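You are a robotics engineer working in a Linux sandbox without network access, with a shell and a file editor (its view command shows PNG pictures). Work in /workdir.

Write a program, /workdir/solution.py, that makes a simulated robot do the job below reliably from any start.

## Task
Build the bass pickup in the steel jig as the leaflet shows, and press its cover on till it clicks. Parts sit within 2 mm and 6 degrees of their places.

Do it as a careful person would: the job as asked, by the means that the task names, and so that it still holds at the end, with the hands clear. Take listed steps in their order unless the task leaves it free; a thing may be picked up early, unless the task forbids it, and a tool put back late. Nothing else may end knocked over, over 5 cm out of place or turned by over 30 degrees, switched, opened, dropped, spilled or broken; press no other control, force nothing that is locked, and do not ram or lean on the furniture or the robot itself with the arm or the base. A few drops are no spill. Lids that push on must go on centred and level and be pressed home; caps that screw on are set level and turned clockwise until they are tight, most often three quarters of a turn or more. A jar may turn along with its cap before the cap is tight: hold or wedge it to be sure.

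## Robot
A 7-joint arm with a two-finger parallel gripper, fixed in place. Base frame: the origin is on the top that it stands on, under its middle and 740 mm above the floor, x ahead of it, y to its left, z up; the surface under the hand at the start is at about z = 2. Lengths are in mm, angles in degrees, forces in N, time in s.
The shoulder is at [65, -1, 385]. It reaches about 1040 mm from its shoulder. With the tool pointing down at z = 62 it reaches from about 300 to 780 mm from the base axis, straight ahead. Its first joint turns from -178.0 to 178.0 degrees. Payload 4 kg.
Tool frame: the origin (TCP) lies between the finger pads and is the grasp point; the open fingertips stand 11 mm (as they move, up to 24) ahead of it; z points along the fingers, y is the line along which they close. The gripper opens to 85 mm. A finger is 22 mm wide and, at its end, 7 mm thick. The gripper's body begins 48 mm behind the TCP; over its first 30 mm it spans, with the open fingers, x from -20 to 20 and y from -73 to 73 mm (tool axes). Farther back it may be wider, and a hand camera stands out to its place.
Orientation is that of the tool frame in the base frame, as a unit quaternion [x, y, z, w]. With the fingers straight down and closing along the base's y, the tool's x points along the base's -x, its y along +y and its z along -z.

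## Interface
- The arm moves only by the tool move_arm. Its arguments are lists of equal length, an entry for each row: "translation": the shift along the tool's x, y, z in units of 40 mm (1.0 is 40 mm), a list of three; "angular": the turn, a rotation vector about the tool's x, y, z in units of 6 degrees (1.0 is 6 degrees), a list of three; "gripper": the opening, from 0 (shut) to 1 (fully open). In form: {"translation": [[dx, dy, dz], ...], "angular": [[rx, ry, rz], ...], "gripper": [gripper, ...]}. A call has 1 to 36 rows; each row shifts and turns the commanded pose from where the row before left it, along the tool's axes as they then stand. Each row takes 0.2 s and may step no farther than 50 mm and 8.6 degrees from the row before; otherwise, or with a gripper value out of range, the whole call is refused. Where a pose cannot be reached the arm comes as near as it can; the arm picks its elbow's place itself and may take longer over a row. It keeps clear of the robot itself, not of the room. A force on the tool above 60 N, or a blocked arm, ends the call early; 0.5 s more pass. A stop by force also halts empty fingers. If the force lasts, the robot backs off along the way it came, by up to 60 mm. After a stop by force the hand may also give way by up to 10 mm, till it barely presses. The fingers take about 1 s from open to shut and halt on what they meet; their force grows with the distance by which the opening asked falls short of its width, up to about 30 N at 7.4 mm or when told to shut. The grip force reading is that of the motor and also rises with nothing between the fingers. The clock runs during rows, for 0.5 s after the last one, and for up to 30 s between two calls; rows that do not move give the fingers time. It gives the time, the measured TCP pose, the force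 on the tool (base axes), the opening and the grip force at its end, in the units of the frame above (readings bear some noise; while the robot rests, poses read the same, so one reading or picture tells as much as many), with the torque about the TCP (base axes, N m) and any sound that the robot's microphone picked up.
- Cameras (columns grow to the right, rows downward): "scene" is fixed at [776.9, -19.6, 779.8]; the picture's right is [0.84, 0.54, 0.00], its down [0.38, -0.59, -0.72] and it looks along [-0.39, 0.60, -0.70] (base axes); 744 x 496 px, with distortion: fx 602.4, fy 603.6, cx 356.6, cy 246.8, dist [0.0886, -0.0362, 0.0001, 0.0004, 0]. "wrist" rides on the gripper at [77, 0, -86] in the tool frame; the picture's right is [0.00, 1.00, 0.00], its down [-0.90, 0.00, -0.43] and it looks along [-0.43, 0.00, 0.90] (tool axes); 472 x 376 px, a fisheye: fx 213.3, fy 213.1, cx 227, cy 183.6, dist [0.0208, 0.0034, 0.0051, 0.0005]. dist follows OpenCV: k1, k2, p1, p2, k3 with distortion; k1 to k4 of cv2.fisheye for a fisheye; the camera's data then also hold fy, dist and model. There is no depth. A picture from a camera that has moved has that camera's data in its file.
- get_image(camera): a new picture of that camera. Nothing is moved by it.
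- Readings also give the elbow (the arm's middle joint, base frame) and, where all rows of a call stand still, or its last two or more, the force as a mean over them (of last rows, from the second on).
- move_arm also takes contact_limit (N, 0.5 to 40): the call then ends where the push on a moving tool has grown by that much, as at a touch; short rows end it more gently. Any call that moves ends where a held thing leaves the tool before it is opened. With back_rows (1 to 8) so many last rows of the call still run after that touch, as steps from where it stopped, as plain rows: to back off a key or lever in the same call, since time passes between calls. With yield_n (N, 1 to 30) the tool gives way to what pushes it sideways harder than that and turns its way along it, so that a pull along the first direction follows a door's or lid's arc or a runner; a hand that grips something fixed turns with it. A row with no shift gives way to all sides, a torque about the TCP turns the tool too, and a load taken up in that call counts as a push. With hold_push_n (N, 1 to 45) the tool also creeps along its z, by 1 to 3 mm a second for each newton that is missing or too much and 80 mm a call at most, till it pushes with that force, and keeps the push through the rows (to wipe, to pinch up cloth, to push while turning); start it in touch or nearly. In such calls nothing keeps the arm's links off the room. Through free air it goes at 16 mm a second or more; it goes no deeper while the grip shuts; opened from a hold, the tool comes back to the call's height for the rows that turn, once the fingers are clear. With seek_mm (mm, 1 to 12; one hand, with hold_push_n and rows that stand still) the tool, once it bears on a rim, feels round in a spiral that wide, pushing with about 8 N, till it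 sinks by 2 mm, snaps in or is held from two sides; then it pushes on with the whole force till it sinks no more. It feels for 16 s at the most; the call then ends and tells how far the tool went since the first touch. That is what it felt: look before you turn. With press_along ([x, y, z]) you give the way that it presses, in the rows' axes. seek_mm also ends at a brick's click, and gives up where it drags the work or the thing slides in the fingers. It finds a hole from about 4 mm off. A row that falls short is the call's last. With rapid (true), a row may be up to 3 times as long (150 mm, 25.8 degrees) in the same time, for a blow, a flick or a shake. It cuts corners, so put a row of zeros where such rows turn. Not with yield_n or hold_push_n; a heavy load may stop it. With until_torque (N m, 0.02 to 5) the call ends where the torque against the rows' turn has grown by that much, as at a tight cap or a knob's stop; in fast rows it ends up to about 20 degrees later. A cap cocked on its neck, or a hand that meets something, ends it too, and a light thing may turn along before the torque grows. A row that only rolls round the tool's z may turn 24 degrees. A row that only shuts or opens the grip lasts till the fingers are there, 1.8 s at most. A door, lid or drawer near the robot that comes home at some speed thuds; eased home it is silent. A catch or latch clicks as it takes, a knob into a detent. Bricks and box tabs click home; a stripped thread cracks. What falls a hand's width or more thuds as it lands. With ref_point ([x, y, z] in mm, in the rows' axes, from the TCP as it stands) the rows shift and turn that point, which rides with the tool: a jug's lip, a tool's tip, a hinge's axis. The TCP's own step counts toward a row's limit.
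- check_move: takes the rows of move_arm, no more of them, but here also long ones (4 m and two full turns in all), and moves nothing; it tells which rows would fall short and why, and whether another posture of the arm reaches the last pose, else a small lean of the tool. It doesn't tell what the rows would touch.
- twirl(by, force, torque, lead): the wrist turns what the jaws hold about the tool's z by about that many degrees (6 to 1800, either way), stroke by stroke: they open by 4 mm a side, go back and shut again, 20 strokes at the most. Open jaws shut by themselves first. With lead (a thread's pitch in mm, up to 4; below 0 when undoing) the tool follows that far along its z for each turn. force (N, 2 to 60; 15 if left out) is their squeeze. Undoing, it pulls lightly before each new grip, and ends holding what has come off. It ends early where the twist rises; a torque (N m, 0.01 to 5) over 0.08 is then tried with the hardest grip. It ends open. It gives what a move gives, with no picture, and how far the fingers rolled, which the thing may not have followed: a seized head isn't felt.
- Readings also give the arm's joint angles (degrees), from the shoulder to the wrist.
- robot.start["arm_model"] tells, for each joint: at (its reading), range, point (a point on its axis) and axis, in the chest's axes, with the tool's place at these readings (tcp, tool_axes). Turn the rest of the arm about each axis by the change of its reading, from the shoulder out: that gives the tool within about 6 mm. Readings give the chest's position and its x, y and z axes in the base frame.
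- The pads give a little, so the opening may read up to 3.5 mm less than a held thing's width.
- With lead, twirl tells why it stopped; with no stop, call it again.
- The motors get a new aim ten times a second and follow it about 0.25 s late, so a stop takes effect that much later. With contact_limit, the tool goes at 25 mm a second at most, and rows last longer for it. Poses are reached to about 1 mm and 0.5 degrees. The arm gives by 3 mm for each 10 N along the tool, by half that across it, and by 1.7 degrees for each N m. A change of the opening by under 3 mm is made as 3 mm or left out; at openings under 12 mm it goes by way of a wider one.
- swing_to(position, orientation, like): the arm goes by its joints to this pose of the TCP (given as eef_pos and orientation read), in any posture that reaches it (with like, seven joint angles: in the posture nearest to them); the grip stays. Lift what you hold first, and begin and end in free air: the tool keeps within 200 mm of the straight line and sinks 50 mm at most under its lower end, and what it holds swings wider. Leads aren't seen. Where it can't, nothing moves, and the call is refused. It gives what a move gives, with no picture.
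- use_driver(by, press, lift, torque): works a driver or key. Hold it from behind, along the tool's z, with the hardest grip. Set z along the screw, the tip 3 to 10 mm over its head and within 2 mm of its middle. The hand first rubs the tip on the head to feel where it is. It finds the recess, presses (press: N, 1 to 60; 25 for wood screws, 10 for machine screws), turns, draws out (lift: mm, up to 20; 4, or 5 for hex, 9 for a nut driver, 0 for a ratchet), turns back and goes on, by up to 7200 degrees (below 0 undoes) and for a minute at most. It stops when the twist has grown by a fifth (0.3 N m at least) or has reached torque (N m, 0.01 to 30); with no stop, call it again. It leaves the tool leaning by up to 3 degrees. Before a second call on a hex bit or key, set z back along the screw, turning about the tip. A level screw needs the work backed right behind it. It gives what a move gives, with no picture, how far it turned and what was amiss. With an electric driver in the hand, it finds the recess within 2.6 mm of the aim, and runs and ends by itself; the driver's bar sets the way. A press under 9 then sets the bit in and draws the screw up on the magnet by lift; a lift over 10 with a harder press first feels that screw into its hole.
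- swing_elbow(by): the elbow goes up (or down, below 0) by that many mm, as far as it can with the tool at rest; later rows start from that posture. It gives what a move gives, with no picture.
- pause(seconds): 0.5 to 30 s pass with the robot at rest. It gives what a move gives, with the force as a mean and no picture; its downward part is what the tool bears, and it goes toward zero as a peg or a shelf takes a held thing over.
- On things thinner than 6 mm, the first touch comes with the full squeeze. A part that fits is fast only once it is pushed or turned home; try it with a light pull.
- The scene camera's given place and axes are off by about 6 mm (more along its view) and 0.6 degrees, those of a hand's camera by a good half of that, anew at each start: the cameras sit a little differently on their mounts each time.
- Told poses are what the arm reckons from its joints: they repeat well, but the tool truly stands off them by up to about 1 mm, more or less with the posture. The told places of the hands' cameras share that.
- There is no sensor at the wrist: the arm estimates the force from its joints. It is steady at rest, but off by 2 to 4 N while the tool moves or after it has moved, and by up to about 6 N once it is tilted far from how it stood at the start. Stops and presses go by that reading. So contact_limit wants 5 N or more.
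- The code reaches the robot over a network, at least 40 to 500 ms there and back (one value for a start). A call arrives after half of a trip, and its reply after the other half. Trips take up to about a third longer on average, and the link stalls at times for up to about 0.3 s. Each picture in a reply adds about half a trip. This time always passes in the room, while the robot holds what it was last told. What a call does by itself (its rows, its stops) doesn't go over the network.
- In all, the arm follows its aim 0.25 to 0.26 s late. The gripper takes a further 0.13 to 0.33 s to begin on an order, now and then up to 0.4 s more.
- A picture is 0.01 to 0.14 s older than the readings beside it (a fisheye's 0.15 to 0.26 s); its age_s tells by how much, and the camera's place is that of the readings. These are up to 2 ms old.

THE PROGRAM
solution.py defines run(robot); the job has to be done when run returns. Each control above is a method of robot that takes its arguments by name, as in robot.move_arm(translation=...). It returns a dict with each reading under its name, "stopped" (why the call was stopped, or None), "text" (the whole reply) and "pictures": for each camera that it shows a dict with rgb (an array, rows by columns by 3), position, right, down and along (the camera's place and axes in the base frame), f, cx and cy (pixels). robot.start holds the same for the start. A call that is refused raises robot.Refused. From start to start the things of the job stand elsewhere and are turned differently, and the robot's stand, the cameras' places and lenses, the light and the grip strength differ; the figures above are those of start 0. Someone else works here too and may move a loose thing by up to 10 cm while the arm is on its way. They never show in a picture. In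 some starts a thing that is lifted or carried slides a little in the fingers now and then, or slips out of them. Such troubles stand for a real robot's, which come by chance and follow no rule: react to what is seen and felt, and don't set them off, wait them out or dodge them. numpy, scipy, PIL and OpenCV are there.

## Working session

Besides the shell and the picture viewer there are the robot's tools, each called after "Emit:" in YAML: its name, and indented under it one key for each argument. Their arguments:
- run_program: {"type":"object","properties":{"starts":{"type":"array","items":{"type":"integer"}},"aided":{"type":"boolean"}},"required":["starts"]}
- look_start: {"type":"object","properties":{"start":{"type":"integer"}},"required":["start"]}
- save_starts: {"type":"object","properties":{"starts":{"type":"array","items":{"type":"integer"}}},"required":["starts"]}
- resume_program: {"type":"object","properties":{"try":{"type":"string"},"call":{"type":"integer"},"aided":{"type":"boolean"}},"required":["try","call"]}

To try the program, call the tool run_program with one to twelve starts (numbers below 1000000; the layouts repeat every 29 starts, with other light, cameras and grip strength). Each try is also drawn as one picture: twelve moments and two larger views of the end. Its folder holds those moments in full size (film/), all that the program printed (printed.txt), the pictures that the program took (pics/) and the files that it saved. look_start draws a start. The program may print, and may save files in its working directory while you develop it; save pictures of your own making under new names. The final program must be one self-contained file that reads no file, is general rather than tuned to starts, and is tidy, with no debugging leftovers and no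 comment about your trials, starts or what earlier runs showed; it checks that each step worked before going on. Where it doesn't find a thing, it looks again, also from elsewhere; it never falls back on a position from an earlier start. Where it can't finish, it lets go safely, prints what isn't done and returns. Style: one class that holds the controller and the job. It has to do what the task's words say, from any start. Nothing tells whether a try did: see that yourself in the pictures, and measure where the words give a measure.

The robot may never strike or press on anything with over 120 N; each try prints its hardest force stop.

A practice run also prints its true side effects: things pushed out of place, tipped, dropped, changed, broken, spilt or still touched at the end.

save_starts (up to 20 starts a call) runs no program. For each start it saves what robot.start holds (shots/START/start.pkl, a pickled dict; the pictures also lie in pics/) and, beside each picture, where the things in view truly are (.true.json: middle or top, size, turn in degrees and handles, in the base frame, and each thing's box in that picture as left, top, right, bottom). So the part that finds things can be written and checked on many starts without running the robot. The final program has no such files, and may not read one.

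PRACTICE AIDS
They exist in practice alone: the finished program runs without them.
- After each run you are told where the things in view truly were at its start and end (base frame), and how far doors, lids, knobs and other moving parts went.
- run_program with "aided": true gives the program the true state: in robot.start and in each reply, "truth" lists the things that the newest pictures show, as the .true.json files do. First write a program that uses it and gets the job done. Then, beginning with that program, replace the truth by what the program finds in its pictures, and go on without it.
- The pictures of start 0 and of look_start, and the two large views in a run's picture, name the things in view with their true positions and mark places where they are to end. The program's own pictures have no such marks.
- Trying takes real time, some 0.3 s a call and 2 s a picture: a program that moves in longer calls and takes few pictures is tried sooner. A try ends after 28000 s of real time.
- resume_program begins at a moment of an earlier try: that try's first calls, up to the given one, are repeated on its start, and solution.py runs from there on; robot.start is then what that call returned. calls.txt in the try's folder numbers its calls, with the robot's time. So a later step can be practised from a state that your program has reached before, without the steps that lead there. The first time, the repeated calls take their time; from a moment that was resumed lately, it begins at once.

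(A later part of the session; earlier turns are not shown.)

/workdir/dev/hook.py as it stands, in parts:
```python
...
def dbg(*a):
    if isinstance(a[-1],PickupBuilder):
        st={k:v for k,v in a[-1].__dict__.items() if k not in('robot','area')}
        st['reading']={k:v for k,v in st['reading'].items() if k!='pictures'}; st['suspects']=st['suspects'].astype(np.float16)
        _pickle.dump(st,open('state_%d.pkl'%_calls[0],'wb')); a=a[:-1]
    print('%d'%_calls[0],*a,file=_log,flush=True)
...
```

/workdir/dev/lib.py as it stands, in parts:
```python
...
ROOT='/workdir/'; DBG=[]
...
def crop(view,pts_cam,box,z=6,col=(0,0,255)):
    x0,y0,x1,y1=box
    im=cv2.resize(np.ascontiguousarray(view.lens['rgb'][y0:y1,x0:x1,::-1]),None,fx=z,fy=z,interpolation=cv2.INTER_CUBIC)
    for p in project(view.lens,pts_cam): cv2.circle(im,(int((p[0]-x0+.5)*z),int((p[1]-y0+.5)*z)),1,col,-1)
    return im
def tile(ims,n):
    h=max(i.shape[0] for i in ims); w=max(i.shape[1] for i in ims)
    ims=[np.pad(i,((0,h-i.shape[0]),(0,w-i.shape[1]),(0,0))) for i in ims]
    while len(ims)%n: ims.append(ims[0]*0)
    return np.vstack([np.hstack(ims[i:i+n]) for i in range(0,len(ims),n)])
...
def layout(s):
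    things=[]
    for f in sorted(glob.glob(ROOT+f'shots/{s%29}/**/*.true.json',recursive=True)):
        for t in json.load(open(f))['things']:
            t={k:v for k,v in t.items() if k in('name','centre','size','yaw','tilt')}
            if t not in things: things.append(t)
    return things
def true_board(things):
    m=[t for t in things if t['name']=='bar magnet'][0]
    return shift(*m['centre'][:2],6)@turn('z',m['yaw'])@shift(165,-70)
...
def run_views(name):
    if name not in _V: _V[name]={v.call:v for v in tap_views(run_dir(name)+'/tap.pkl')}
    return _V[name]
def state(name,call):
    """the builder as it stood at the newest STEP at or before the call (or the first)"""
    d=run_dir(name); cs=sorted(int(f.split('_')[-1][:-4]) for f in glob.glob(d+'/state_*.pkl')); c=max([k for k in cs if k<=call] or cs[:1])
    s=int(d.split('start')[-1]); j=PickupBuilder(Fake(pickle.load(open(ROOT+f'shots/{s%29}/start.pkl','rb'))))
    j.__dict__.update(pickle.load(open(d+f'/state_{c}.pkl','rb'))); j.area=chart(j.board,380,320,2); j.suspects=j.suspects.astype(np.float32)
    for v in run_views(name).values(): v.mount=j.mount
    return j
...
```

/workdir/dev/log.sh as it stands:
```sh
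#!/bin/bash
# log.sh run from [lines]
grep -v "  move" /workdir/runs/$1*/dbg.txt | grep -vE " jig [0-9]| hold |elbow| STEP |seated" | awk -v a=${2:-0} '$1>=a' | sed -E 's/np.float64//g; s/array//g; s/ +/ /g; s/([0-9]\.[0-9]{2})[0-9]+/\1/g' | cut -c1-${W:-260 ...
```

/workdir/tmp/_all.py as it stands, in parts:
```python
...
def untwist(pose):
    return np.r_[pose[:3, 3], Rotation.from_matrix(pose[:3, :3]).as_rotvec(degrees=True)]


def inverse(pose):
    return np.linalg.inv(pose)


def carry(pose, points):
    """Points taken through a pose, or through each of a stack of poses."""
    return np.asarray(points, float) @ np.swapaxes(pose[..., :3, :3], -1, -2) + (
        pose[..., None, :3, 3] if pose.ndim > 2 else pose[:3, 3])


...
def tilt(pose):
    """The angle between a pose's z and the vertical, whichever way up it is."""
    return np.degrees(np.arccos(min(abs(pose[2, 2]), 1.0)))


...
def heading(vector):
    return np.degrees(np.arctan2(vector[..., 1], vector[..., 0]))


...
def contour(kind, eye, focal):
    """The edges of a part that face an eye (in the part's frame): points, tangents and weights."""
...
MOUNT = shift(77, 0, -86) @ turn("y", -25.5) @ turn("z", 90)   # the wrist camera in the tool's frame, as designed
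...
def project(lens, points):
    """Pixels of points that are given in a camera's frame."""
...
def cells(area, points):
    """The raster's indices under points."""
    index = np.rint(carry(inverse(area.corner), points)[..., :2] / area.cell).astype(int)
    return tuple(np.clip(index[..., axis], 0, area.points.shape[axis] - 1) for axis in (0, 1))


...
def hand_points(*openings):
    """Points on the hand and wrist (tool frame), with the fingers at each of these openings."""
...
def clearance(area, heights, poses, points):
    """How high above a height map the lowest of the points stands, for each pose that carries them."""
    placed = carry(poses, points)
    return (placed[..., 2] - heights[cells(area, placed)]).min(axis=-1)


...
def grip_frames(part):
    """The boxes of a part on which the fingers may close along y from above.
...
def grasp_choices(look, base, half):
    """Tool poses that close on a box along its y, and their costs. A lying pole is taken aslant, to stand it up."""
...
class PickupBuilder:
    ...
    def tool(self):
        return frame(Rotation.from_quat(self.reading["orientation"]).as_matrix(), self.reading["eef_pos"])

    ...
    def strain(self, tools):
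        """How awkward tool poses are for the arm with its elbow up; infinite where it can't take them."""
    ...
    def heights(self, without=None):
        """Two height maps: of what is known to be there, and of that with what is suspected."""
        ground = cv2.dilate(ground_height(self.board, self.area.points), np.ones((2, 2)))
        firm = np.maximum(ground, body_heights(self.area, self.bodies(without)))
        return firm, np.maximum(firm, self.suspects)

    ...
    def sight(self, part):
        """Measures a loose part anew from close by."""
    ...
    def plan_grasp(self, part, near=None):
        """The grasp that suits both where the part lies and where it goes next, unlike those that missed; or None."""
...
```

```bash
cd /workdir; cat dev/hook.py dev/x_resume.py dev/tgr2.py dev/twood2.py dev/lib.py; ls dev; ls runs/035_start204
```

```text
import pickle as _pickle, traceback as _tb, time as _time, glob as _glob
_calls=[0]
class _Tap:
    def __init__(s,robot):
        s._r=robot; s.Refused=robot.Refused; s.start=robot.start; s._f=open('tap.pkl','wb'); s._put('start',{},robot.start)
    def _put(s,name,kw,reply):
        if isinstance(reply,dict):
            reply=dict(reply)
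            if reply.get('pictures'): reply['pictures']={k:{**p,'rgb':cv2.imencode('.png',p['rgb'])[1]} for k,p in reply['pictures'].items()}
        _pickle.dump((name,kw,reply),s._f); s._f.flush()
    def __getattr__(s,name):
        def call(**kw):
            _calls[0]+=1
            if _calls[0]>800: raise KeyError('DEV CAP on calls')
            try: reply=getattr(s._r,name)(**kw)
            except s.Refused as e: s._put(name,kw,'REFUSED '+str(e)); raise
            s._put(name,kw,reply); return reply
        return call
_run=run
_log=None
def dbg(*a):
    if isinstance(a[-1],PickupBuilder):
        st={k:v for k,v in a[-1].__dict__.items() if k not in('robot','area')}
        st['reading']={k:v for k,v in st['reading'].items() if k!='pictures'}; st['suspects']=st['suspects'].astype(np.float16)
        _pickle.dump(st,open('state_%d.pkl'%_calls[0],'wb')); a=a[:-1]
    print('%d'%_calls[0],*a,file=_log,flush=True)
def restored(robot,name,call):
    job=PickupBuilder(robot); job.__dict__.update(_pickle.load(open(_glob.glob(f'/workdir/runs/{name}*/state_{call}.pkl')[0],'rb')))
    job.area=chart(job.board,380,320,2); job.suspects=job.suspects.astype(np.float32); _calls[0]=call
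    return job
def run(robot):
    global _log
    _log=open('dbg.txt','w'); np.set_printoptions(precision=2,suppress=True,linewidth=200)
    try: _run(_Tap(robot))
    except Exception: _tb.print_exc(limit=-3)
def run(robot):
    job=restored(robot,_NAME,_STATE); job.reading=robot.start; job.aim=job.tool; job.held=None; job.opening=0; job.build()
from vover import *
from multiprocessing import Pool
S=pickle.load(open(ROOT+'tmp/sus_new.pkl','rb')); by={}
for n in sorted(S): by[int(n.split('start')[1])%29]=n
def one(name):
    d=ROOT+'runs/'+name; c=min(int(re.findall(r'state_(\d+)',f)[0]) for f in glob.glob(d+'/state_*.pkl'))
    st=pickle.load(open(d+f'/state_{c}.pkl','rb')); job=PickupBuilder.__new__(PickupBuilder); job.__dict__.update(st); job.area=chart(job.board,380,320,2)
    old=job.suspects.astype(np.float32); B=true_board(layout(int(name.split('start')[1]))); out=[]
    for part in job.loose:
        if np.linalg.norm((job.area.points-part.pose[:3,3])[S[name]>60][:,:2],axis=1).min()>85: continue
        row=[]
        for sus in (old,S[name]):
            job.suspects=sus; g=job.plan_grasp(part)
            if g is None: row.append(None); continue
            pts=carry(moved(g.tool,np.outer(range(0,46,5),approach(g.tool))),hand_points(g.width,g.opening)).reshape(-1,3); dist=[]
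            for t in ref:
                if 'bottle' in t['name']:
                    c=carry(B@inverse(B1),t['centre']); dist.append(np.hypot(np.maximum(np.linalg.norm(pts[:,:2]-c[:2],axis=1)-t['size'][0]/2,0),np.maximum(pts[:,2]-c[2]-t['size'][2]/2,0)).min())
            row.append((int(min(min(dist),99)),int(g.cost),int(tilt(g.tool)),int(g.opening),round(float(np.abs(g.hold[2,3])),1)))
        if row[0]!=row[1] or not row[1] or row[1][0]<12: out.append(f"{name[9:]} {part.look} {(inverse(job.board)@part.pose)[:2,3].astype(int)} {row[0]} -> {row[1]}")
    return out
if __name__=='__main__':
    with Pool(2) as p:
        for o in p.imap(one,by.values()):
            for l in o: print(l,flush=True)
    print(len(by))
from vover import *
R=pickle.load(open(ROOT+'tmp/wood.pkl','rb')); ims=[]; out=[]; S={}
R=list({int(r[0].split("start")[1])%29:r for r in sorted(R,key=lambda r:r[0])}.values()) if len(sys.argv)>1 else R
for name,board,mount,bodies,vs in R:
    B=true_board(layout(int(name.split('start')[1]))); area=chart(board,380,320,2)
    for v in vs: v.colours=colours(v); v.held=[]
    sus=suspected_heights(vs,board,area,bodies); row=[]; S[name]=sus
    for v in vs: del v.colours
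    for b in ref:
        if 'bottle' in b['name']:
            c=carry(B@inverse(B1),b['centre']); row.append(np.linalg.norm((area.points-c)[sus<60][:,:2],axis=1).min()-b['size'][0]/2)
    out.append(row)
    if min(row)<3 or len(ims)<4:
        print(name,np.round(row,1))
        im=np.dstack([np.clip(sus*.7+(sus>9)*40,0,255).astype(np.uint8)]*3).copy()
        for b in ref:
            if 'bottle' in b['name']: q=carry(inverse(area.corner)@B@inverse(B1),b['centre'])/2; cv2.circle(im,(int(q[1]+.5),int(q[0]+.5)),int(b['size'][0]/4),(0,0,255),1)
        ims.append(im)
print(np.percentile(out,[0,5,25,50,100],axis=0).round(1)); cv2.imwrite(ROOT+'tmp/sus.png',tile(ims[:8],4)); pickle.dump(S,open(ROOT+'tmp/sus_new.pkl','wb'))
import sys,glob,pickle,os
ROOT='/workdir/'; DBG=[]
def load(upto='z'):
    src='\n\n'.join(open(f).read() for f in sorted(glob.glob(ROOT+'src/*.py')) if os.path.basename(f)[0]<=upto)
    open(ROOT+'tmp/_all.py','w').write(src)
    g={'dbg':lambda *a: DBG.append(a)}; exec(compile(src,ROOT+'tmp/_all.py','exec'),g); return g
globals().update({k:v for k,v in load().items() if not k.startswith('__')})
NAMES={'pickup jig':'jig','bar magnet':'magnet','base plate':'plate','wound coil':'coil','pole piece':'pole','bass pickup cover':'cover','blue job board':'board'}
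def true_pose(t):
    k=NAMES[t['name']]; dz={'jig':-7,'plate':-4.5,'board':-4}.get(k,0)
    return shift(*t['centre'])@turn('z',t['yaw'])@shift(0,0,dz)
def crop(view,pts_cam,box,z=6,col=(0,0,255)):
    x0,y0,x1,y1=box
    im=cv2.resize(np.ascontiguousarray(view.lens['rgb'][y0:y1,x0:x1,::-1]),None,fx=z,fy=z,interpolation=cv2.INTER_CUBIC)
    for p in project(view.lens,pts_cam): cv2.circle(im,(int((p[0]-x0+.5)*z),int((p[1]-y0+.5)*z)),1,col,-1)
    return im
def tile(ims,n):
    h=max(i.shape[0] for i in ims); w=max(i.shape[1] for i in ims)
    ims=[np.pad(i,((0,h-i.shape[0]),(0,w-i.shape[1]),(0,0))) for i in ims]
    while len(ims)%n: ims.append(ims[0]*0)
    return np.vstack([np.hstack(ims[i:i+n]) for i in range(0,len(ims),n)])
import json
def layout(s):
    things=[]
    for f in sorted(glob.glob(ROOT+f'shots/{s%29}/**/*.true.json',recursive=True)):
        for t in json.load(open(f))['things']:
            t={k:v for k,v in t.items() if k in('name','centre','size','yaw','tilt')}
            if t not in things: things.append(t)
    return things
def true_board(things):
    m=[t for t in things if t['name']=='bar magnet'][0]
    return shift(*m['centre'][:2],6)@turn('z',m['yaw'])@shift(165,-70)
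def tap(path):
    out=[]
    with open(path,'rb') as f:
        while True:
            try: n,kw,r=pickle.load(f)
            except EOFError: return out
            if isinstance(r,dict) and r.get('pictures'):
                for p in r['pictures'].values(): p['rgb']=cv2.imdecode(p['rgb'],1)
            out.append((n,kw,r))
def tap_views(path):
    vs=[]
    for i,(n,kw,r) in enumerate(tap(path)):
        if not isinstance(r,dict): continue
        if 'eef_pos' in r: last=r
        if n=='get_image' and 'wrist' in r['pictures']: vs.append(make_view(r['pictures']['wrist'],last)); vs[-1].call=i; vs[-1].truth=r.get('truth')
    return vs
def surveys(only=None):
    for d in sorted(glob.glob(ROOT+'runs/*_start*')):
        run_,s=d.split('/')[-1].split('_start'); s=int(s)
        if only and s not in only: continue
        if run_=='008': vs=[make_view(l[1],l[2]) for l in pickle.load(open(d+'/shots.pkl','rb'))[0][:6]]
        elif run_>='009' and os.path.exists(d+'/tap.pkl'): vs=tap_views(d+'/tap.pkl')[:6]
        else: continue
        if len(vs)<6: continue
        c=d+'/mount.npy'
        if not os.path.exists(c): np.save(c,calibrate(vs))
        m=np.load(c)
        for v in vs: v.mount=m
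        yield s,vs
class Fake:
    def __init__(s,start): s.start=start
def offline(s,vs):
    c=ROOT+f'tmp/job{s}.pkl'
    st=pickle.load(open(ROOT+f'shots/{s%29}/start.pkl','rb')); j=PickupBuilder(Fake(st))
    if os.path.exists(c): j.__dict__.update(pickle.load(open(c,'rb'))); return j
    it=iter(vs); j.look=lambda: next(it); j.travel=lambda *a: True; j.inspect_jig=lambda: None; j.mount=vs[0].mount
    j.board=find_board(st['pictures'].values()); j.survey(); del j.look,j.travel,j.inspect_jig
    pickle.dump({k:v for k,v in j.__dict__.items() if k in('board','area','suspects','jig','loose','mount')},open(c,'wb'))
    return j
_V={}
def run_dir(name): return glob.glob(ROOT+f'runs/{name}*')[0]
def run_views(name):
    if name not in _V: _V[name]={v.call:v for v in tap_views(run_dir(name)+'/tap.pkl')}
    return _V[name]
def state(name,call):
    """the builder as it stood at the newest STEP at or before the call (or the first)"""
    d=run_dir(name); cs=sorted(int(f.split('_')[-1][:-4]) for f in glob.glob(d+'/state_*.pkl')); c=max([k for k in cs if k<=call] or cs[:1])
    s=int(d.split('start')[-1]); j=PickupBuilder(Fake(pickle.load(open(ROOT+f'shots/{s%29}/start.pkl','rb'))))
    j.__dict__.update(pickle.load(open(d+f'/state_{c}.pkl','rb'))); j.area=chart(j.board,380,320,2); j.suspects=j.suspects.astype(np.float32)
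    for v in run_views(name).values(): v.mount=j.mount
    return j
def survey_views(name,call):
    V=run_views(name); vs=[V[c] for c in sorted(V) if c<=call][-6:]
    for v in vs: v.colours=colours(v)
    return vs
__pycache__
col.py
collect.py
e_tmp.py
ed.py
eproto.py
ex.py
fing.py
fing2.py
fing3.py
handeye.py
hook.py
lib.py
log.sh
mk_onjig.py
mk_surv.py
proto.py
replay.py
shape.py
sheet.py
slips.py
sum.sh
t1.py
t10.py
t2.py
t3.py
t4.py
t5.py
t6.py
t7.py
t8.py
t9.py
tboard.py
tcand.py
tcol.py
tcov.py
tdrop.py
tfall.py
tfalse.py
tfeat.py
tfind.py
tg.py
tgr2.py
thold.py
tmc.py
tnear.py
tnear2.py
tplan.py
tpole.py
trank.py
tsurv.py
twood.py
twood2.py
v0.py
v_tmp.py
vcalls.py
vfind.py
vfit.py
vover.py
vpatch.py
vsus.py
vterr.py
vtruth.py
x_cover.py
x_drop.py
x_drop2.py
x_fine.py
x_reach.py
x_resume.py
x_slip.py
x_stop.py
calls.txt
dbg.txt
film
film.png
pics
printed.txt
solution.py
state_119.pkl
state_150.pkl
state_181.pkl
state_212.pkl
state_24.pkl
state_240.pkl
state_271.pkl
state_303.pkl
state_331.pkl
state_359.pkl
state_390.pkl
state_50.pkl
state_77.pkl
state_88.pkl
tap.pkl
```

```bash
cd /workdir/dev; cat > t_tmp.py <<'E'
from lib import *
np.set_printoptions(precision=2,suppress=True,linewidth=200)
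j=state('035_start204',88); V=run_views('035_start204')
print(j.board[:3,3], j.mount[:3,3], untwist(inverse(MOUNT)@j.mount)); print([(p.look,p.pose[:3,3].round(1)) for p in j.loose]); print(j.jig[:3,3])
p=j.loose[0]; v=V[91]; print(v.tool[:3,3], tilt(v.tool), (v.tool@v.mount)[:3,3])
j.look=lambda: v
print(inverse(j.board)@p.pose[:,3])
g=j.plan_grasp(p); print('before',g and (g.cost,g.tool[:3,3],g.opening))
old=p.pose; j.sight(p); print(p.pose[:3,3], DBG[-1])
g=j.plan_grasp(p); print('after',g and (g.cost,g.tool[:3,3],g.opening))
ims=[]
for pose in (old,p.pose):
    tc=inverse(v.tool@v.mount)@pose; pts=carry(tc,contour('magnet',inverse(tc)[:3,3],213)[0]); c=project(v.lens,pts).mean(axis=0).astype(int)
    ims.append(crop(v,pts,(c[0]-70,c[1]-70,c[0]+70,c[1]+70),5))
cv2.imwrite(ROOT+'tmp/a.png',tile(ims,2))
E
python t_tmp.py; grep -n -i "magnet" /workdir/runs/035_start204/printed.txt | head
```

```text
[314.95 480.91   5.99] [ 75.24   0.73 -85.79] [0.73 1.5  0.94 0.11 0.33 0.09]
[('magnet', array([149.9, 480.9,   5. ])), ('plate', array([232.5, 481. ,  19.7])), ('cover', array([192.3, 614.9,  18. ])), ('coil', array([443.3, 438.7,  14.9])), ('coil', array([437.5, 659.5,  16.8])), ('pole', array([253.4, 386.1,  19.5])), ('pole', array([454.8, 281.5,  12.2])), ('pole', array([299.6, 626.6,  20.5])), ('pole', array([291.3, 330.8,  19.5])), ('pole', array([391.6, 284.8,  20.3])), ('pole', array([313.6, 599.5,  20. ])), ('pole', array([354.6, 224.9,  11.5])), ('lying pole', array([446.3, 316.5,   6.9]))]
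[344.96 480.38  16.72]
[149.6 481.   70.8] 0.2430288511783389 [150.37 555.97 156.83]
[ -0.   165.    -0.99   1.  ]
before (np.float64(3.6865442505089745), array([149.95, 480.95,  26.34]), np.float64(45.0))
[150.2  478.82   0.37] (' sighted', 'magnet', np.float64(0.86), array([-2.13, -0.26, -4.62,  2.38,  2.65,  0.25]))
after None
3:Setback: there was no room to grasp the magnet.
4:Setback: there was no room to grasp the magnet.
5:Setback: there was no room to grasp the magnet.
6:Setback: the magnet is not where it was.
7:Setback: no magnet was found.
8:Setback: the magnet is not where it was.
9:Setback: there was no room to grasp the magnet.
10:Setback: no magnet was found.
11:Setback: no magnet was found.
12:Setback: the magnet is not where it was.
```

View /workdir/tmp/a.png

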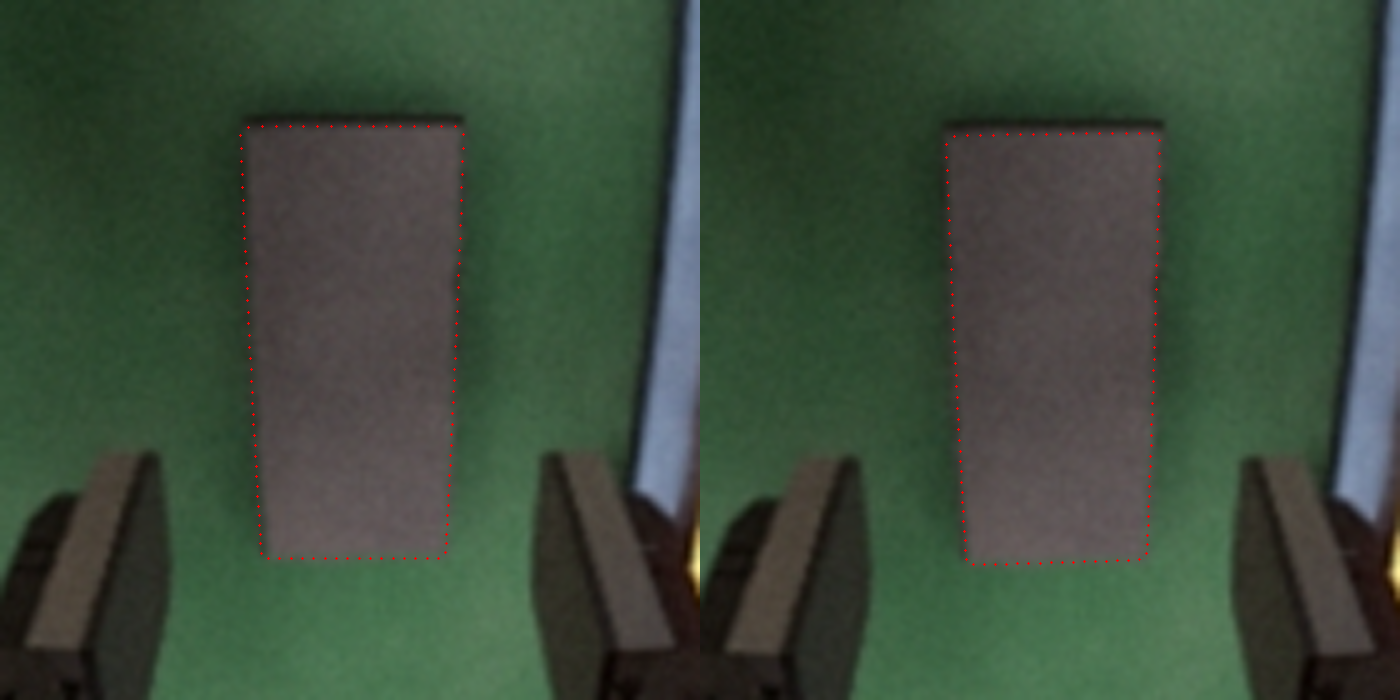

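```bash
cd /workdir/dev; cat > t_tmp.py <<'E'
import re,glob,numpy as np,collections
np.set_printoptions(precision=1,suppress=True,linewidth=200)
D=collections.defaultdict(list)
for f in sorted(glob.glob('/workdir/runs/03[0-9]_start*/dbg.txt')):
    for l in open(f):
        m=re.match(r'(\d+)\s+sighted (.*?) ([\d.]+) \[(.*)\]',l)
        if m and float(m[3])>0.45: D[m[2]].append((np.array(m[4].split(),float),f.split('/')[-2],m[1],m[3]))
for k,v in D.items():
    z=np.array([x[0] for x in v]); print(k,len(v),'dz',np.percentile(z[:,2],[0,2,10,50,90,98,100]),'rx',np.percentile(np.abs(z[:,3]),[50,90,100]),'ry',np.percentile(np.abs(z[:,4]),[50,90,100]))
    print('   ',[(x[1][:3]+x[1][9:],x[2],x[3],round(x[0][2],1)) for x in v if abs(x[0][2])>2.5])
E
python t_tmp.py; grep -h SETBACK /workdir/runs/03[2-5]_start*/printed.txt /workdir/runs/03[2-5]_start*/dbg.txt | sed -E 's/^[0-9]+ //; s/row [0-9]+//' | sort | uniq -c
```

```text
pole 356 dz [-0.3 -0.1 -0.1 -0.1  0.   0.   0.1] rx [1.  2.  5.2] ry [0.9 2.  3.4]
    []
lying pole 42 dz [-0.5 -0.3 -0.   0.2  0.4  0.5  0.7] rx [0. 0. 0.] ry [0.1 0.1 0.7]
    []
magnet 54 dz [-5.7 -5.4 -0.3  0.7  1.1  3.2  4.7] rx [0.9 2.4 8. ] ry [0.7 2.5 7.8]
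    [('033162', '63', '0.85', np.float64(3.3)), ('035204', '91', '0.86', np.float64(-4.6)), ('035204', '122', '0.83', np.float64(-5.7)), ('035204', '153', '0.83', np.float64(-4.5)), ('035204', '243', '0.57', np.float64(4.7)), ('035204', '274', '0.88', np.float64(-5.4))]
plate 44 dz [-0.6 -0.5 -0.1  0.5  1.   1.6  1.6] rx [0.4 0.8 1.4] ry [0.1 0.4 0.7]
    []
coil 105 dz [-4.4 -0.7 -0.3  0.3  0.8  1.2  2.8] rx [ 0.6  1.7 78.2] ry [ 0.4  1.1 10.8]
    [('03150', '97', '0.78', np.float64(2.8)), ('034181', '63', '0.9', np.float64(-4.4))]
cover 42 dz [-0.8 -0.8 -0.6 -0.2  0.3  0.8  1.1] rx [0.2 0.7 1.1] ry [0.2 0.6 0.9]
    []
lying coil 4 dz [-1.3 -1.3 -1.1 -0.3 -0.  -0.   0. ] rx [0.  0.2 0.2] ry [0.3 0.6 0.7]
    []
      1 SETBACK no coil was found
      4 SETBACK no magnet was found
     21 SETBACK stopped in : the held thing left the tool; the commanded pose is now the measured one
      3 SETBACK the coil is not where it was
      1 SETBACK the cover is not where it was
      1 SETBACK the fingers missed the pole
      3 SETBACK the magnet is not where it was
      1 SETBACK the plate is not where it was
      1 SETBACK the pole is not where it was
      4 SETBACK there was no room to grasp the magnet
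```

```bash
cd /workdir; W=200 dev/log.sh 033_start162 24 16; echo; W=200 dev/log.sh 034_start181 45 10; grep -E "^(6[0-9]|7[0-5]) " runs/033_start162/dbg.txt | grep -E "hold" | head -3;  grep -E "^(6[0-9]|7[0-9]) " runs/034_start181/dbg.txt | grep -E "hold" | head -3
```

```text
24 inspected 0.81 [689.55 60.13 16.38] 0.58
27 sighted magnet 0.91 [ 0.24 0.31 0.69 1.36 -0.57 0.04]
27 grasp [ 0.62 0. -22.02 0. -5. -0. ] 45.0 8
32 SETBACK stopped in row 9: the held thing left the tool; the commanded pose is now the measured one
51 survey plate 641,222,12 t9 0.67; cover 794,230,18 t0 0.80; coil 884,165,17 t2 0.66; coil 833,62,13 t15 0.65; pole 794,9,11 t2 0.62; pole 737,-42,11 t3 0.61; pole 561,-136,19 t1 0.60; pole 545,-9,18
60 on jig magnet [-58. 38. 7.] t6 s0.85 m0.61; magnet [-58. 38. 7.] t6 s0.85 m0.34; magnet [-58. 38. 7.] t7 s0.86 m0.31; magnet [ 1. -0. 11.] t1 s0.37 m0.29; magnet [ 0. -0. 9.] t7 s0.41 m0.24;
63 sighted magnet 0.85 [ 0.82 -1.44 3.27 -2.39 -3.73 -1.4 ]
66 sighted magnet 0.85 [ 0.55 1.9 -0.84 -4.73 2.1 1.58]
66 grasp [-16.56 0. -23.65 0. -25. -0. ] 38.0 62
76 seat magnet drop 0.8 gap -0.1 [-2.32 0.45 -0.07 0.7 0.01 0.29]
82 seat magnet drop 1.0 gap 0.4 [-2.52 0.71 0.04 0.8 -0.59 0.52]
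88 seat magnet drop 1.0 gap -0.1 [-3.02 0.12 -0.35 -0.41 0.36 -0.35]
94 seat magnet drop 1.1 gap -0.2 [-3.01 0.34 -0.31 2.2 -0.09 0.57]
100 seat magnet drop 1.0 gap 2.6 [-0.72 0.76 2.35 -0.4 0.36 -0.05]
105 felt -1.5 -1.0
108 sighted plate 0.9 [ 0.14 0.08 1.06 -0.3 -0.4 -0.2 ]

45 sighted plate 0.88 [-0.72 0.39 0.02 0.33 -0.06 -0.11]
45 grasp [ -12.54 -0. -17.52 -7.85 0. -179.83] 65.0 16
55 seat plate drop 0.0 gap 0.3 [-0.53 0.41 0.08 0.13 -0.21 0.02]
60 felt -0.7 -0.3
63 sighted coil 0.9 [ -0.16 -1.4 -4.4 78.19 -10.83 -14.61]
66 sighted coil 0.23 [ 2.64 5.64 -1.74 -7.18 1.49 1.11]
66 SETBACK the coil is not where it was
85 survey cover 326,611,18 t0 0.74; pole 176,492,10 t1 0.62; pole 176,326,10 t1 0.62; pole 208,329,19 t2 0.61; pole 426,305,19 t1 0.59; pole 389,535,19 t1 0.57; pole 301,302,19 t1 0.55; pole 368,171,1
94 on jig coil [-162. -110. -17.] t55 s0.85 m0.29; coil [-1. 11. 18.] t8 s0.27 m0.21; coil [ -1. -10. 22.] t8 s0.21 m0.16; lying coil [-2. 20. 27.] t80 s0.26 m0.16; coil [-155. -110. -9.] t20 s0.42 m0
97 sighted lying coil 0.67 [-0.17 -0.02 0. -0.02 -0.32 0.1 ]
73  hold 0.82 [-0.14 -0.09  0.8   0.33 -1.39  0.02]
```

```bash
cd /workdir; cat dev/tnear.py dev/vsus.py; head -20 dev/vover.py; W=220 dev/log.sh 035_start190 60 60
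```

```text
from lib import *
import sys
def rows_of(path):
    out=[];last=None
    with open(path,'rb') as f:
        i=-1
        while True:
            try: n,kw,r=pickle.load(f)
            except EOFError: return out
            i+=1
            if not isinstance(r,dict) or 'eef_pos' not in r: continue
            T=frame(Rotation.from_quat(r['orientation']).as_matrix(),r['eef_pos'])
            if n=='move_arm':
                P=last;ps=[]
                for t,a in zip(kw['translation'],kw['angular']):
                    for k in (.25,.5,.75,1): ps.append(P@twist(k*np.r_[np.array(t)*40,np.array(a)*6]))
                    P=ps[-1]
                if r['stopped']: ps=ps[:int(np.argmin([apart(p,T) for p in ps]))+1]
                out.append((i,np.array(ps),r['grip_width']))
            last=T
for d in sorted(sum([glob.glob(ROOT+'runs/'+a+'*') for a in sys.argv[1:]],[])):
    if not os.path.exists(d+'/tap.pkl'): continue
    s=int(d.split('start')[1]); th=layout(s); B=true_board(th)
    ref=layout(1); B1=true_board(ref); res=[]
    bott={t['name']:t for t in ref if 'bottle' in t['name']}
    for i,ps,w in rows_of(d+'/tap.pkl'):
        pts=carry(ps,hand_points(w)).reshape(-1,3)
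        for name,t in bott.items():
            c=carry(B@inverse(B1),t['centre']); r=t['size'][0]/2; top=c[2]+t['size'][2]/2
            dist=np.hypot(np.maximum(np.linalg.norm(pts[:,:2]-c[:2],axis=1)-r,0),np.maximum(pts[:,2]-top,0))
            k=dist.argmin(); res.append((round(dist[k],1),i,name[:6],hand_points(w)[k%len(hand_points(w))].round(),pts[k,2].round())) if dist[k]<25 else 0
    res.sort(key=lambda x:x[0]); print(os.path.basename(d),res[:3] if res and res[0][0]<15 else (res[0][0] if res else '-'))
print(bott)
from lib import *
import sys,re
exec(open('tnear.py').read().split('for d in sorted')[0])
ref=layout(1); B1=true_board(ref); ims=[]
for a in sys.argv[1:]:
    name,call=a.split(':'); call=int(call); d=ROOT+'runs/'+name
    sts=sorted(int(re.findall(r'state_(\d+)',f)[0]) for f in glob.glob(d+'/state_*.pkl')); c=max(x for x in sts if x<=call)
    st=pickle.load(open(d+f'/state_{c}.pkl','rb')); area=chart(st['board'],380,320,2); sus=st['suspects'].astype(np.float32)
    B=true_board(layout(int(name.split('start')[1])))
    g=np.clip(sus*1.2+(sus>9)*40,0,255).astype(np.uint8); im=cv2.resize(np.dstack([g]*3),None,fx=4,fy=4,interpolation=cv2.INTER_NEAREST)
    def px(p): q=carry(inverse(area.corner),p)/2*4+2; return int(q[1]),int(q[0])
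    for t in ref:
        if 'bottle' in t['name']: cv2.circle(im,px(carry(B@inverse(B1),t['centre'])),int(t['size'][0]),(0,0,255),1)
    for i,ps,w in rows_of(d+'/tap.pkl'):
        if i==call:
            for p in carry(ps[-1],hand_points(w)):
                if p[2]<115: cv2.circle(im,px(p),1,(0,255,0) if p[2]>sus[cells(area,p)] else (255,0,255),-1)
    ims.append(im[0:420,300:900]); cv2.putText(ims[-1],a,(5,15),0,.5,(0,255,255))
cv2.imwrite(ROOT+'tmp/sus.png',tile(ims,2))
from lib import *
import sys,re
ref=layout(1); B1=true_board(ref)
def first_survey(name):
    d=ROOT+'runs/'+name; c=min(int(re.findall(r'state_(\d+)',f)[0]) for f in glob.glob(d+'/state_*.pkl'))
    st=pickle.load(open(d+f'/state_{c}.pkl','rb')); vs=[]
    with open(d+'/tap.pkl','rb') as f:
        while len(vs)<6:
            n,kw,r=pickle.load(f)
            if 'eef_pos' in r: last=r
            if n=='get_image' and 'wrist' in r['pictures']:
                p=r['pictures']['wrist']; p['rgb']=cv2.imdecode(p['rgb'],1); v=make_view(p,last); v.mount=st['mount']; v.colours=colours(v); vs.append(v)
    return st,vs
if __name__=='__main__':
  ims=[]
  for name in sys.argv[1:]:
    st,vs=first_survey(name); area=chart(st['board']@shift(-300),80,170,1); B=true_board(layout(int(name.split('start')[1])))
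    def px(p): q=carry(inverse(area.corner),p); return int(q[1]),int(q[0])
    for v in vs[:3]:
        P=area.points+4*UP; im=sample(v.lens['rgb'],pixels_in(v,P))[...,::-1].copy(); im[~in_sight(v,P)]//=4
60 felt -1.1 -0.5
63 sighted coil 0.82 [ 0.02 0.53 -0.75 -0.14 -0.83 -0.23]
63 grasp [ 2.91 -0. -22.22 31.26 0. -177.27] 33.8 15
73 seat coil drop 0.0 gap 2.2 [-0.17 -0.21 1.35 0.51 1.11 -0.11]
78 felt -1.1 -0.4
81 sighted coil 0.77 [-0.05 0.65 0.33 -0. -0.34 0.03]
81 grasp [ -0. 0. -24.89 0. 0. -180. ] 33.8 13
91 seat coil drop 6.3 gap 5.4 [-0.02 0.37 5.3 -0.4 0.08 0.23]
96 felt -0.2 0.7
99 sighted pole 0.71 [-0.17 0.63 -0.09 1.22 0.57 0. ]
99 grasp [ 0. 0. -26.1 0. -0. 90. ] 22.5 7
107 seat pole drop 4.7 gap 3.7 [ 0.24 0.04 3.71 -0.02 -0.15 -0.04]
110 felt -0.8 -0.1
113 sighted pole 0.54 [-0.74 -0.2 -0.06 -0.13 0.86 0. ]
113 grasp [ 0.61 0.35 -26.96 1.31 -4.89 29.98] 22.5 10
121 seat pole drop 4.3 gap 2.9 [-0.22 0.34 2.92 0.13 -0.22 0.01]
124 felt -0.5 0.2
127 sighted pole 0.51 [-0.26 0.46 -0.05 1.13 -0.13 -0. ]
127 grasp [ 0. 0. -26.1 -0. -0. 60. ] 22.5 9
135 seat pole drop 4.9 gap 3.8 [ 0.17 -0.57 3.77 0.02 -0.12 0.01]
138 felt -0.7 0.1
141 sighted pole 0.54 [ 0.02 0.36 -0.06 1.76 -2.16 0. ]
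141 grasp [ 0.18 -0.68 -26.96 -4.58 3.52 104.92] 22.5 12
149 seat pole drop 6.9 gap 4.9 [ 0.08 -0.92 4.84 -0.02 0.2 -0.1 ]
152 felt -0.5 0.2
155 sighted pole 0.63 [-0.48 -0.2 -0.07 0.52 2.35 -0. ]
155 grasp [ 0. 0. -26.1 -0. -0. 45. ] 22.5 9
163 seat pole drop 4.3 gap 3.3 [0.17 0.4 3.27 0.04 0.1 0.24]
166 felt -0.4 0.3
169 sighted pole 0.49 [-0.39 0.79 0.03 -0.42 -0.71 -0. ]
169 grasp [ 2.11 2.11 -28.4 7.85 -18.96 44.53] 22.5 22
177 seat pole drop 4.9 gap 3.3 [-0. -0.05 3.27 -0.02 0.12 0.1 ]
180 felt -0.7 -0.1
183 sighted pole 0.57 [ 0.29 -0.24 -0.02 0.57 -0.21 -0. ]
183 grasp [ -1.92 -3.32 -28.49 -13.08 22.66 59.01] 22.5 20
191 seat pole drop 4.5 gap 3.5 [ 0.42 0.14 3.47 -0.22 0.25 -0.13]
194 felt -0.6 0.1
197 sighted pole 0.46 [-0.23 0.48 -0.02 0.66 -0.39 -0. ]
197 grasp [ 4.24 4.24 -26.1 -0. -0. 45. ] 22.5 73
205 seat pole drop 9.3 gap 7.1 [ 0.41 -0.27 7.07 0.13 0.19 0.1 ]
208 felt -0.4 0.3
211 sighted cover 0.93 [ 0.08 0.23 -0.1 0.07 -0.38 0.05]
211 grasp [ 4.44 0. -21.68 46.59 0. -173.87] 61.6 32
216 SETBACK stopped in row 8: the held thing left the tool; the commanded pose is now the measured one
235 survey cover 313,713,18 t0 0.80;
238 sighted cover 0.92 [ 0.32 0.41 -0.49 -0.34 -0.5 0.01]
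238 grasp [ 1.38 0. -21.13 23.49 0. -178.46] 61.6 10
248 seat cover drop 0.0 gap 1.1 [-0.16 -0.18 0.92 -0.64 0.18 0.56]
```

```bash
cd /workdir/dev; cat > t_tmp.py <<'E'
from vover import *
np.set_printoptions(precision=1,suppress=True,linewidth=200)
j=state('035_start190',195); part=[p for p in j.loose if p.kind=='pole'][0]; B=true_board(layout(190))
print(part.pose[:3,3],(inverse(j.board)@part.pose)[:3,3], heading(j.board[:,0]), j.shoulder)
firm,wary=j.heights(part); rows=[]
for base,half,extra,swing in grip_frames(part):
    tools,costs=grasp_choices(part.look,base,half); costs=costs+j.strain(tools); k=np.isfinite(costs); tools,costs=tools[k],costs[k]
    P=hand_points(9.5,15.5); r0=clearance(j.area,firm,tools,P); r1=clearance(j.area,wary,tools,P)
    pts=carry(tools,P); d=np.full(len(tools),99.)
    for t in ref:
        if 'bottle' in t['name']:
            c=carry(B@inverse(B1),t['centre']); d=np.minimum(d,np.maximum(np.linalg.norm(pts[...,:2]-c[:2],axis=-1)-t['size'][0]/2,pts[...,2]-c[2]-t['size'][2]/2).min(axis=1))
    n=((pts[...,2]<wary[cells(j.area,pts)])&(wary[cells(j.area,pts)]>60)).sum(axis=1)
    for i in range(len(tools)): rows.append((costs[i],r0[i],r1[i],d[i],n[i],tilt(tools[i]),heading(tools[i][:,0])))
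R=np.array(rows); print(len(R))
ok=R[R[:,1]>-3]
print('cheapest'); print(ok[np.argsort(ok[:,0])[:8]])
print('least intrusion'); print(ok[np.argsort(-ok[:,2]+.01*ok[:,0])[:12]])
print('farthest'); print(ok[np.argsort(-ok[:,3])[:12]])
for t in ref:
    if 'bottle' in t['name']: print(t, carry(inverse(B1),t['centre']))
E
python t_tmp.py; python vsus.py 035_start190:199
```

```text
[388.3 320.9  10.8] [-259.6  -73.3    5.5] 89.97571667434657 [ 60.    0.1 384.8]
446
cheapest
[[  1.7  10.9 -92.1  -3.2  97.    6.4  45.1]
 [  1.9  11.  -95.5  -3.6 116.    6.6  30.1]
 [  2.1  10.9 -89.1  -4.   89.    6.   60.1]
 [  2.2  11.  -98.4 -12.  127.    6.8  15. ]
 [  2.5  11.  -86.4  -0.6  78.    5.6  75.1]
 [  2.6  11.1 -92.5 -14.  133.    6.9  -0. ]
 [  2.8  11.1 -89.4   7.9  65.    5.1  90.1]
 [  3.   11.1 -92.8 -16.  152.    6.9 -15.1]]
least intrusion
[[  14.4   11.   -34.     3.3   14.     5.6   75.1]
 [  15.2   10.9  -41.5   -1.2   25.     1.9   75. ]
 [  35.2   10.9  -41.5   -1.2   35.     1.9 -105. ]
 [  15.8   11.   -54.5    8.8    9.     1.9   90. ]
 [  30.5   11.   -54.5    7.6   20.     1.9  -90. ]
 [  14.7   10.8  -55.7   -4.8   34.     1.9   60. ]
 [  29.8   11.   -73.6  -17.4  144.    24.8 -105.9]
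 [  31.1   11.1  -73.9  -17.   133.    19.8 -105.7]
 [  25.1   11.   -74.3   14.2    9.    30.3   76.1]
 [  22.6   11.   -76.    13.5   13.    25.4   75.9]
 [  24.9   10.9  -76.5   11.8   20.    30.8   61. ]
 [  20.9   11.   -77.1  -13.5  152.    25.3  -90.9]]
farthest
[[ 16.5  11.1 -81.5  15.3  12.   10.   90.3]
 [ 34.7  11.1 -81.5  15.3  12.   10.  -89.7]
 [ 25.1  11.  -74.3  14.2   9.   30.3  76.1]
 [ 37.2  11.1 -79.6  14.2  13.   14.9 -89.5]
 [ 18.3  11.1 -79.6  14.2  13.   14.9  90.5]
 [ 20.2  11.  -77.8  14.2  10.   20.4  75.7]
 [ 14.8  11.1 -80.4  13.7  12.    5.1  90.1]
 [ 22.6  11.  -76.   13.5  13.   25.4  75.9]
 [ 20.5  11.1 -80.8  13.3  19.   19.9  90.7]
 [ 25.4  11.1 -77.3  13.3  16.   29.8  91.1]
 [ 18.1  11.  -77.6  13.2  10.   15.4  75.5]
 [ 31.8  11.1 -80.4  12.6  12.    5.1 -89.9]]
{'name': 'fret oil bottle', 'centre': [449.0, 180.0, 43.0], 'size': [26.0, 26.0, 85.0], 'yaw': 90.0, 'tilt': 0} [-300. -134.   37.]
{'name': 'polish bottle', 'centre': [380.0, 180.0, 52.0], 'size': [36.0, 36.0, 104.0], 'yaw': 90.0, 'tilt': 0} [-300.  -65.   46.]
```

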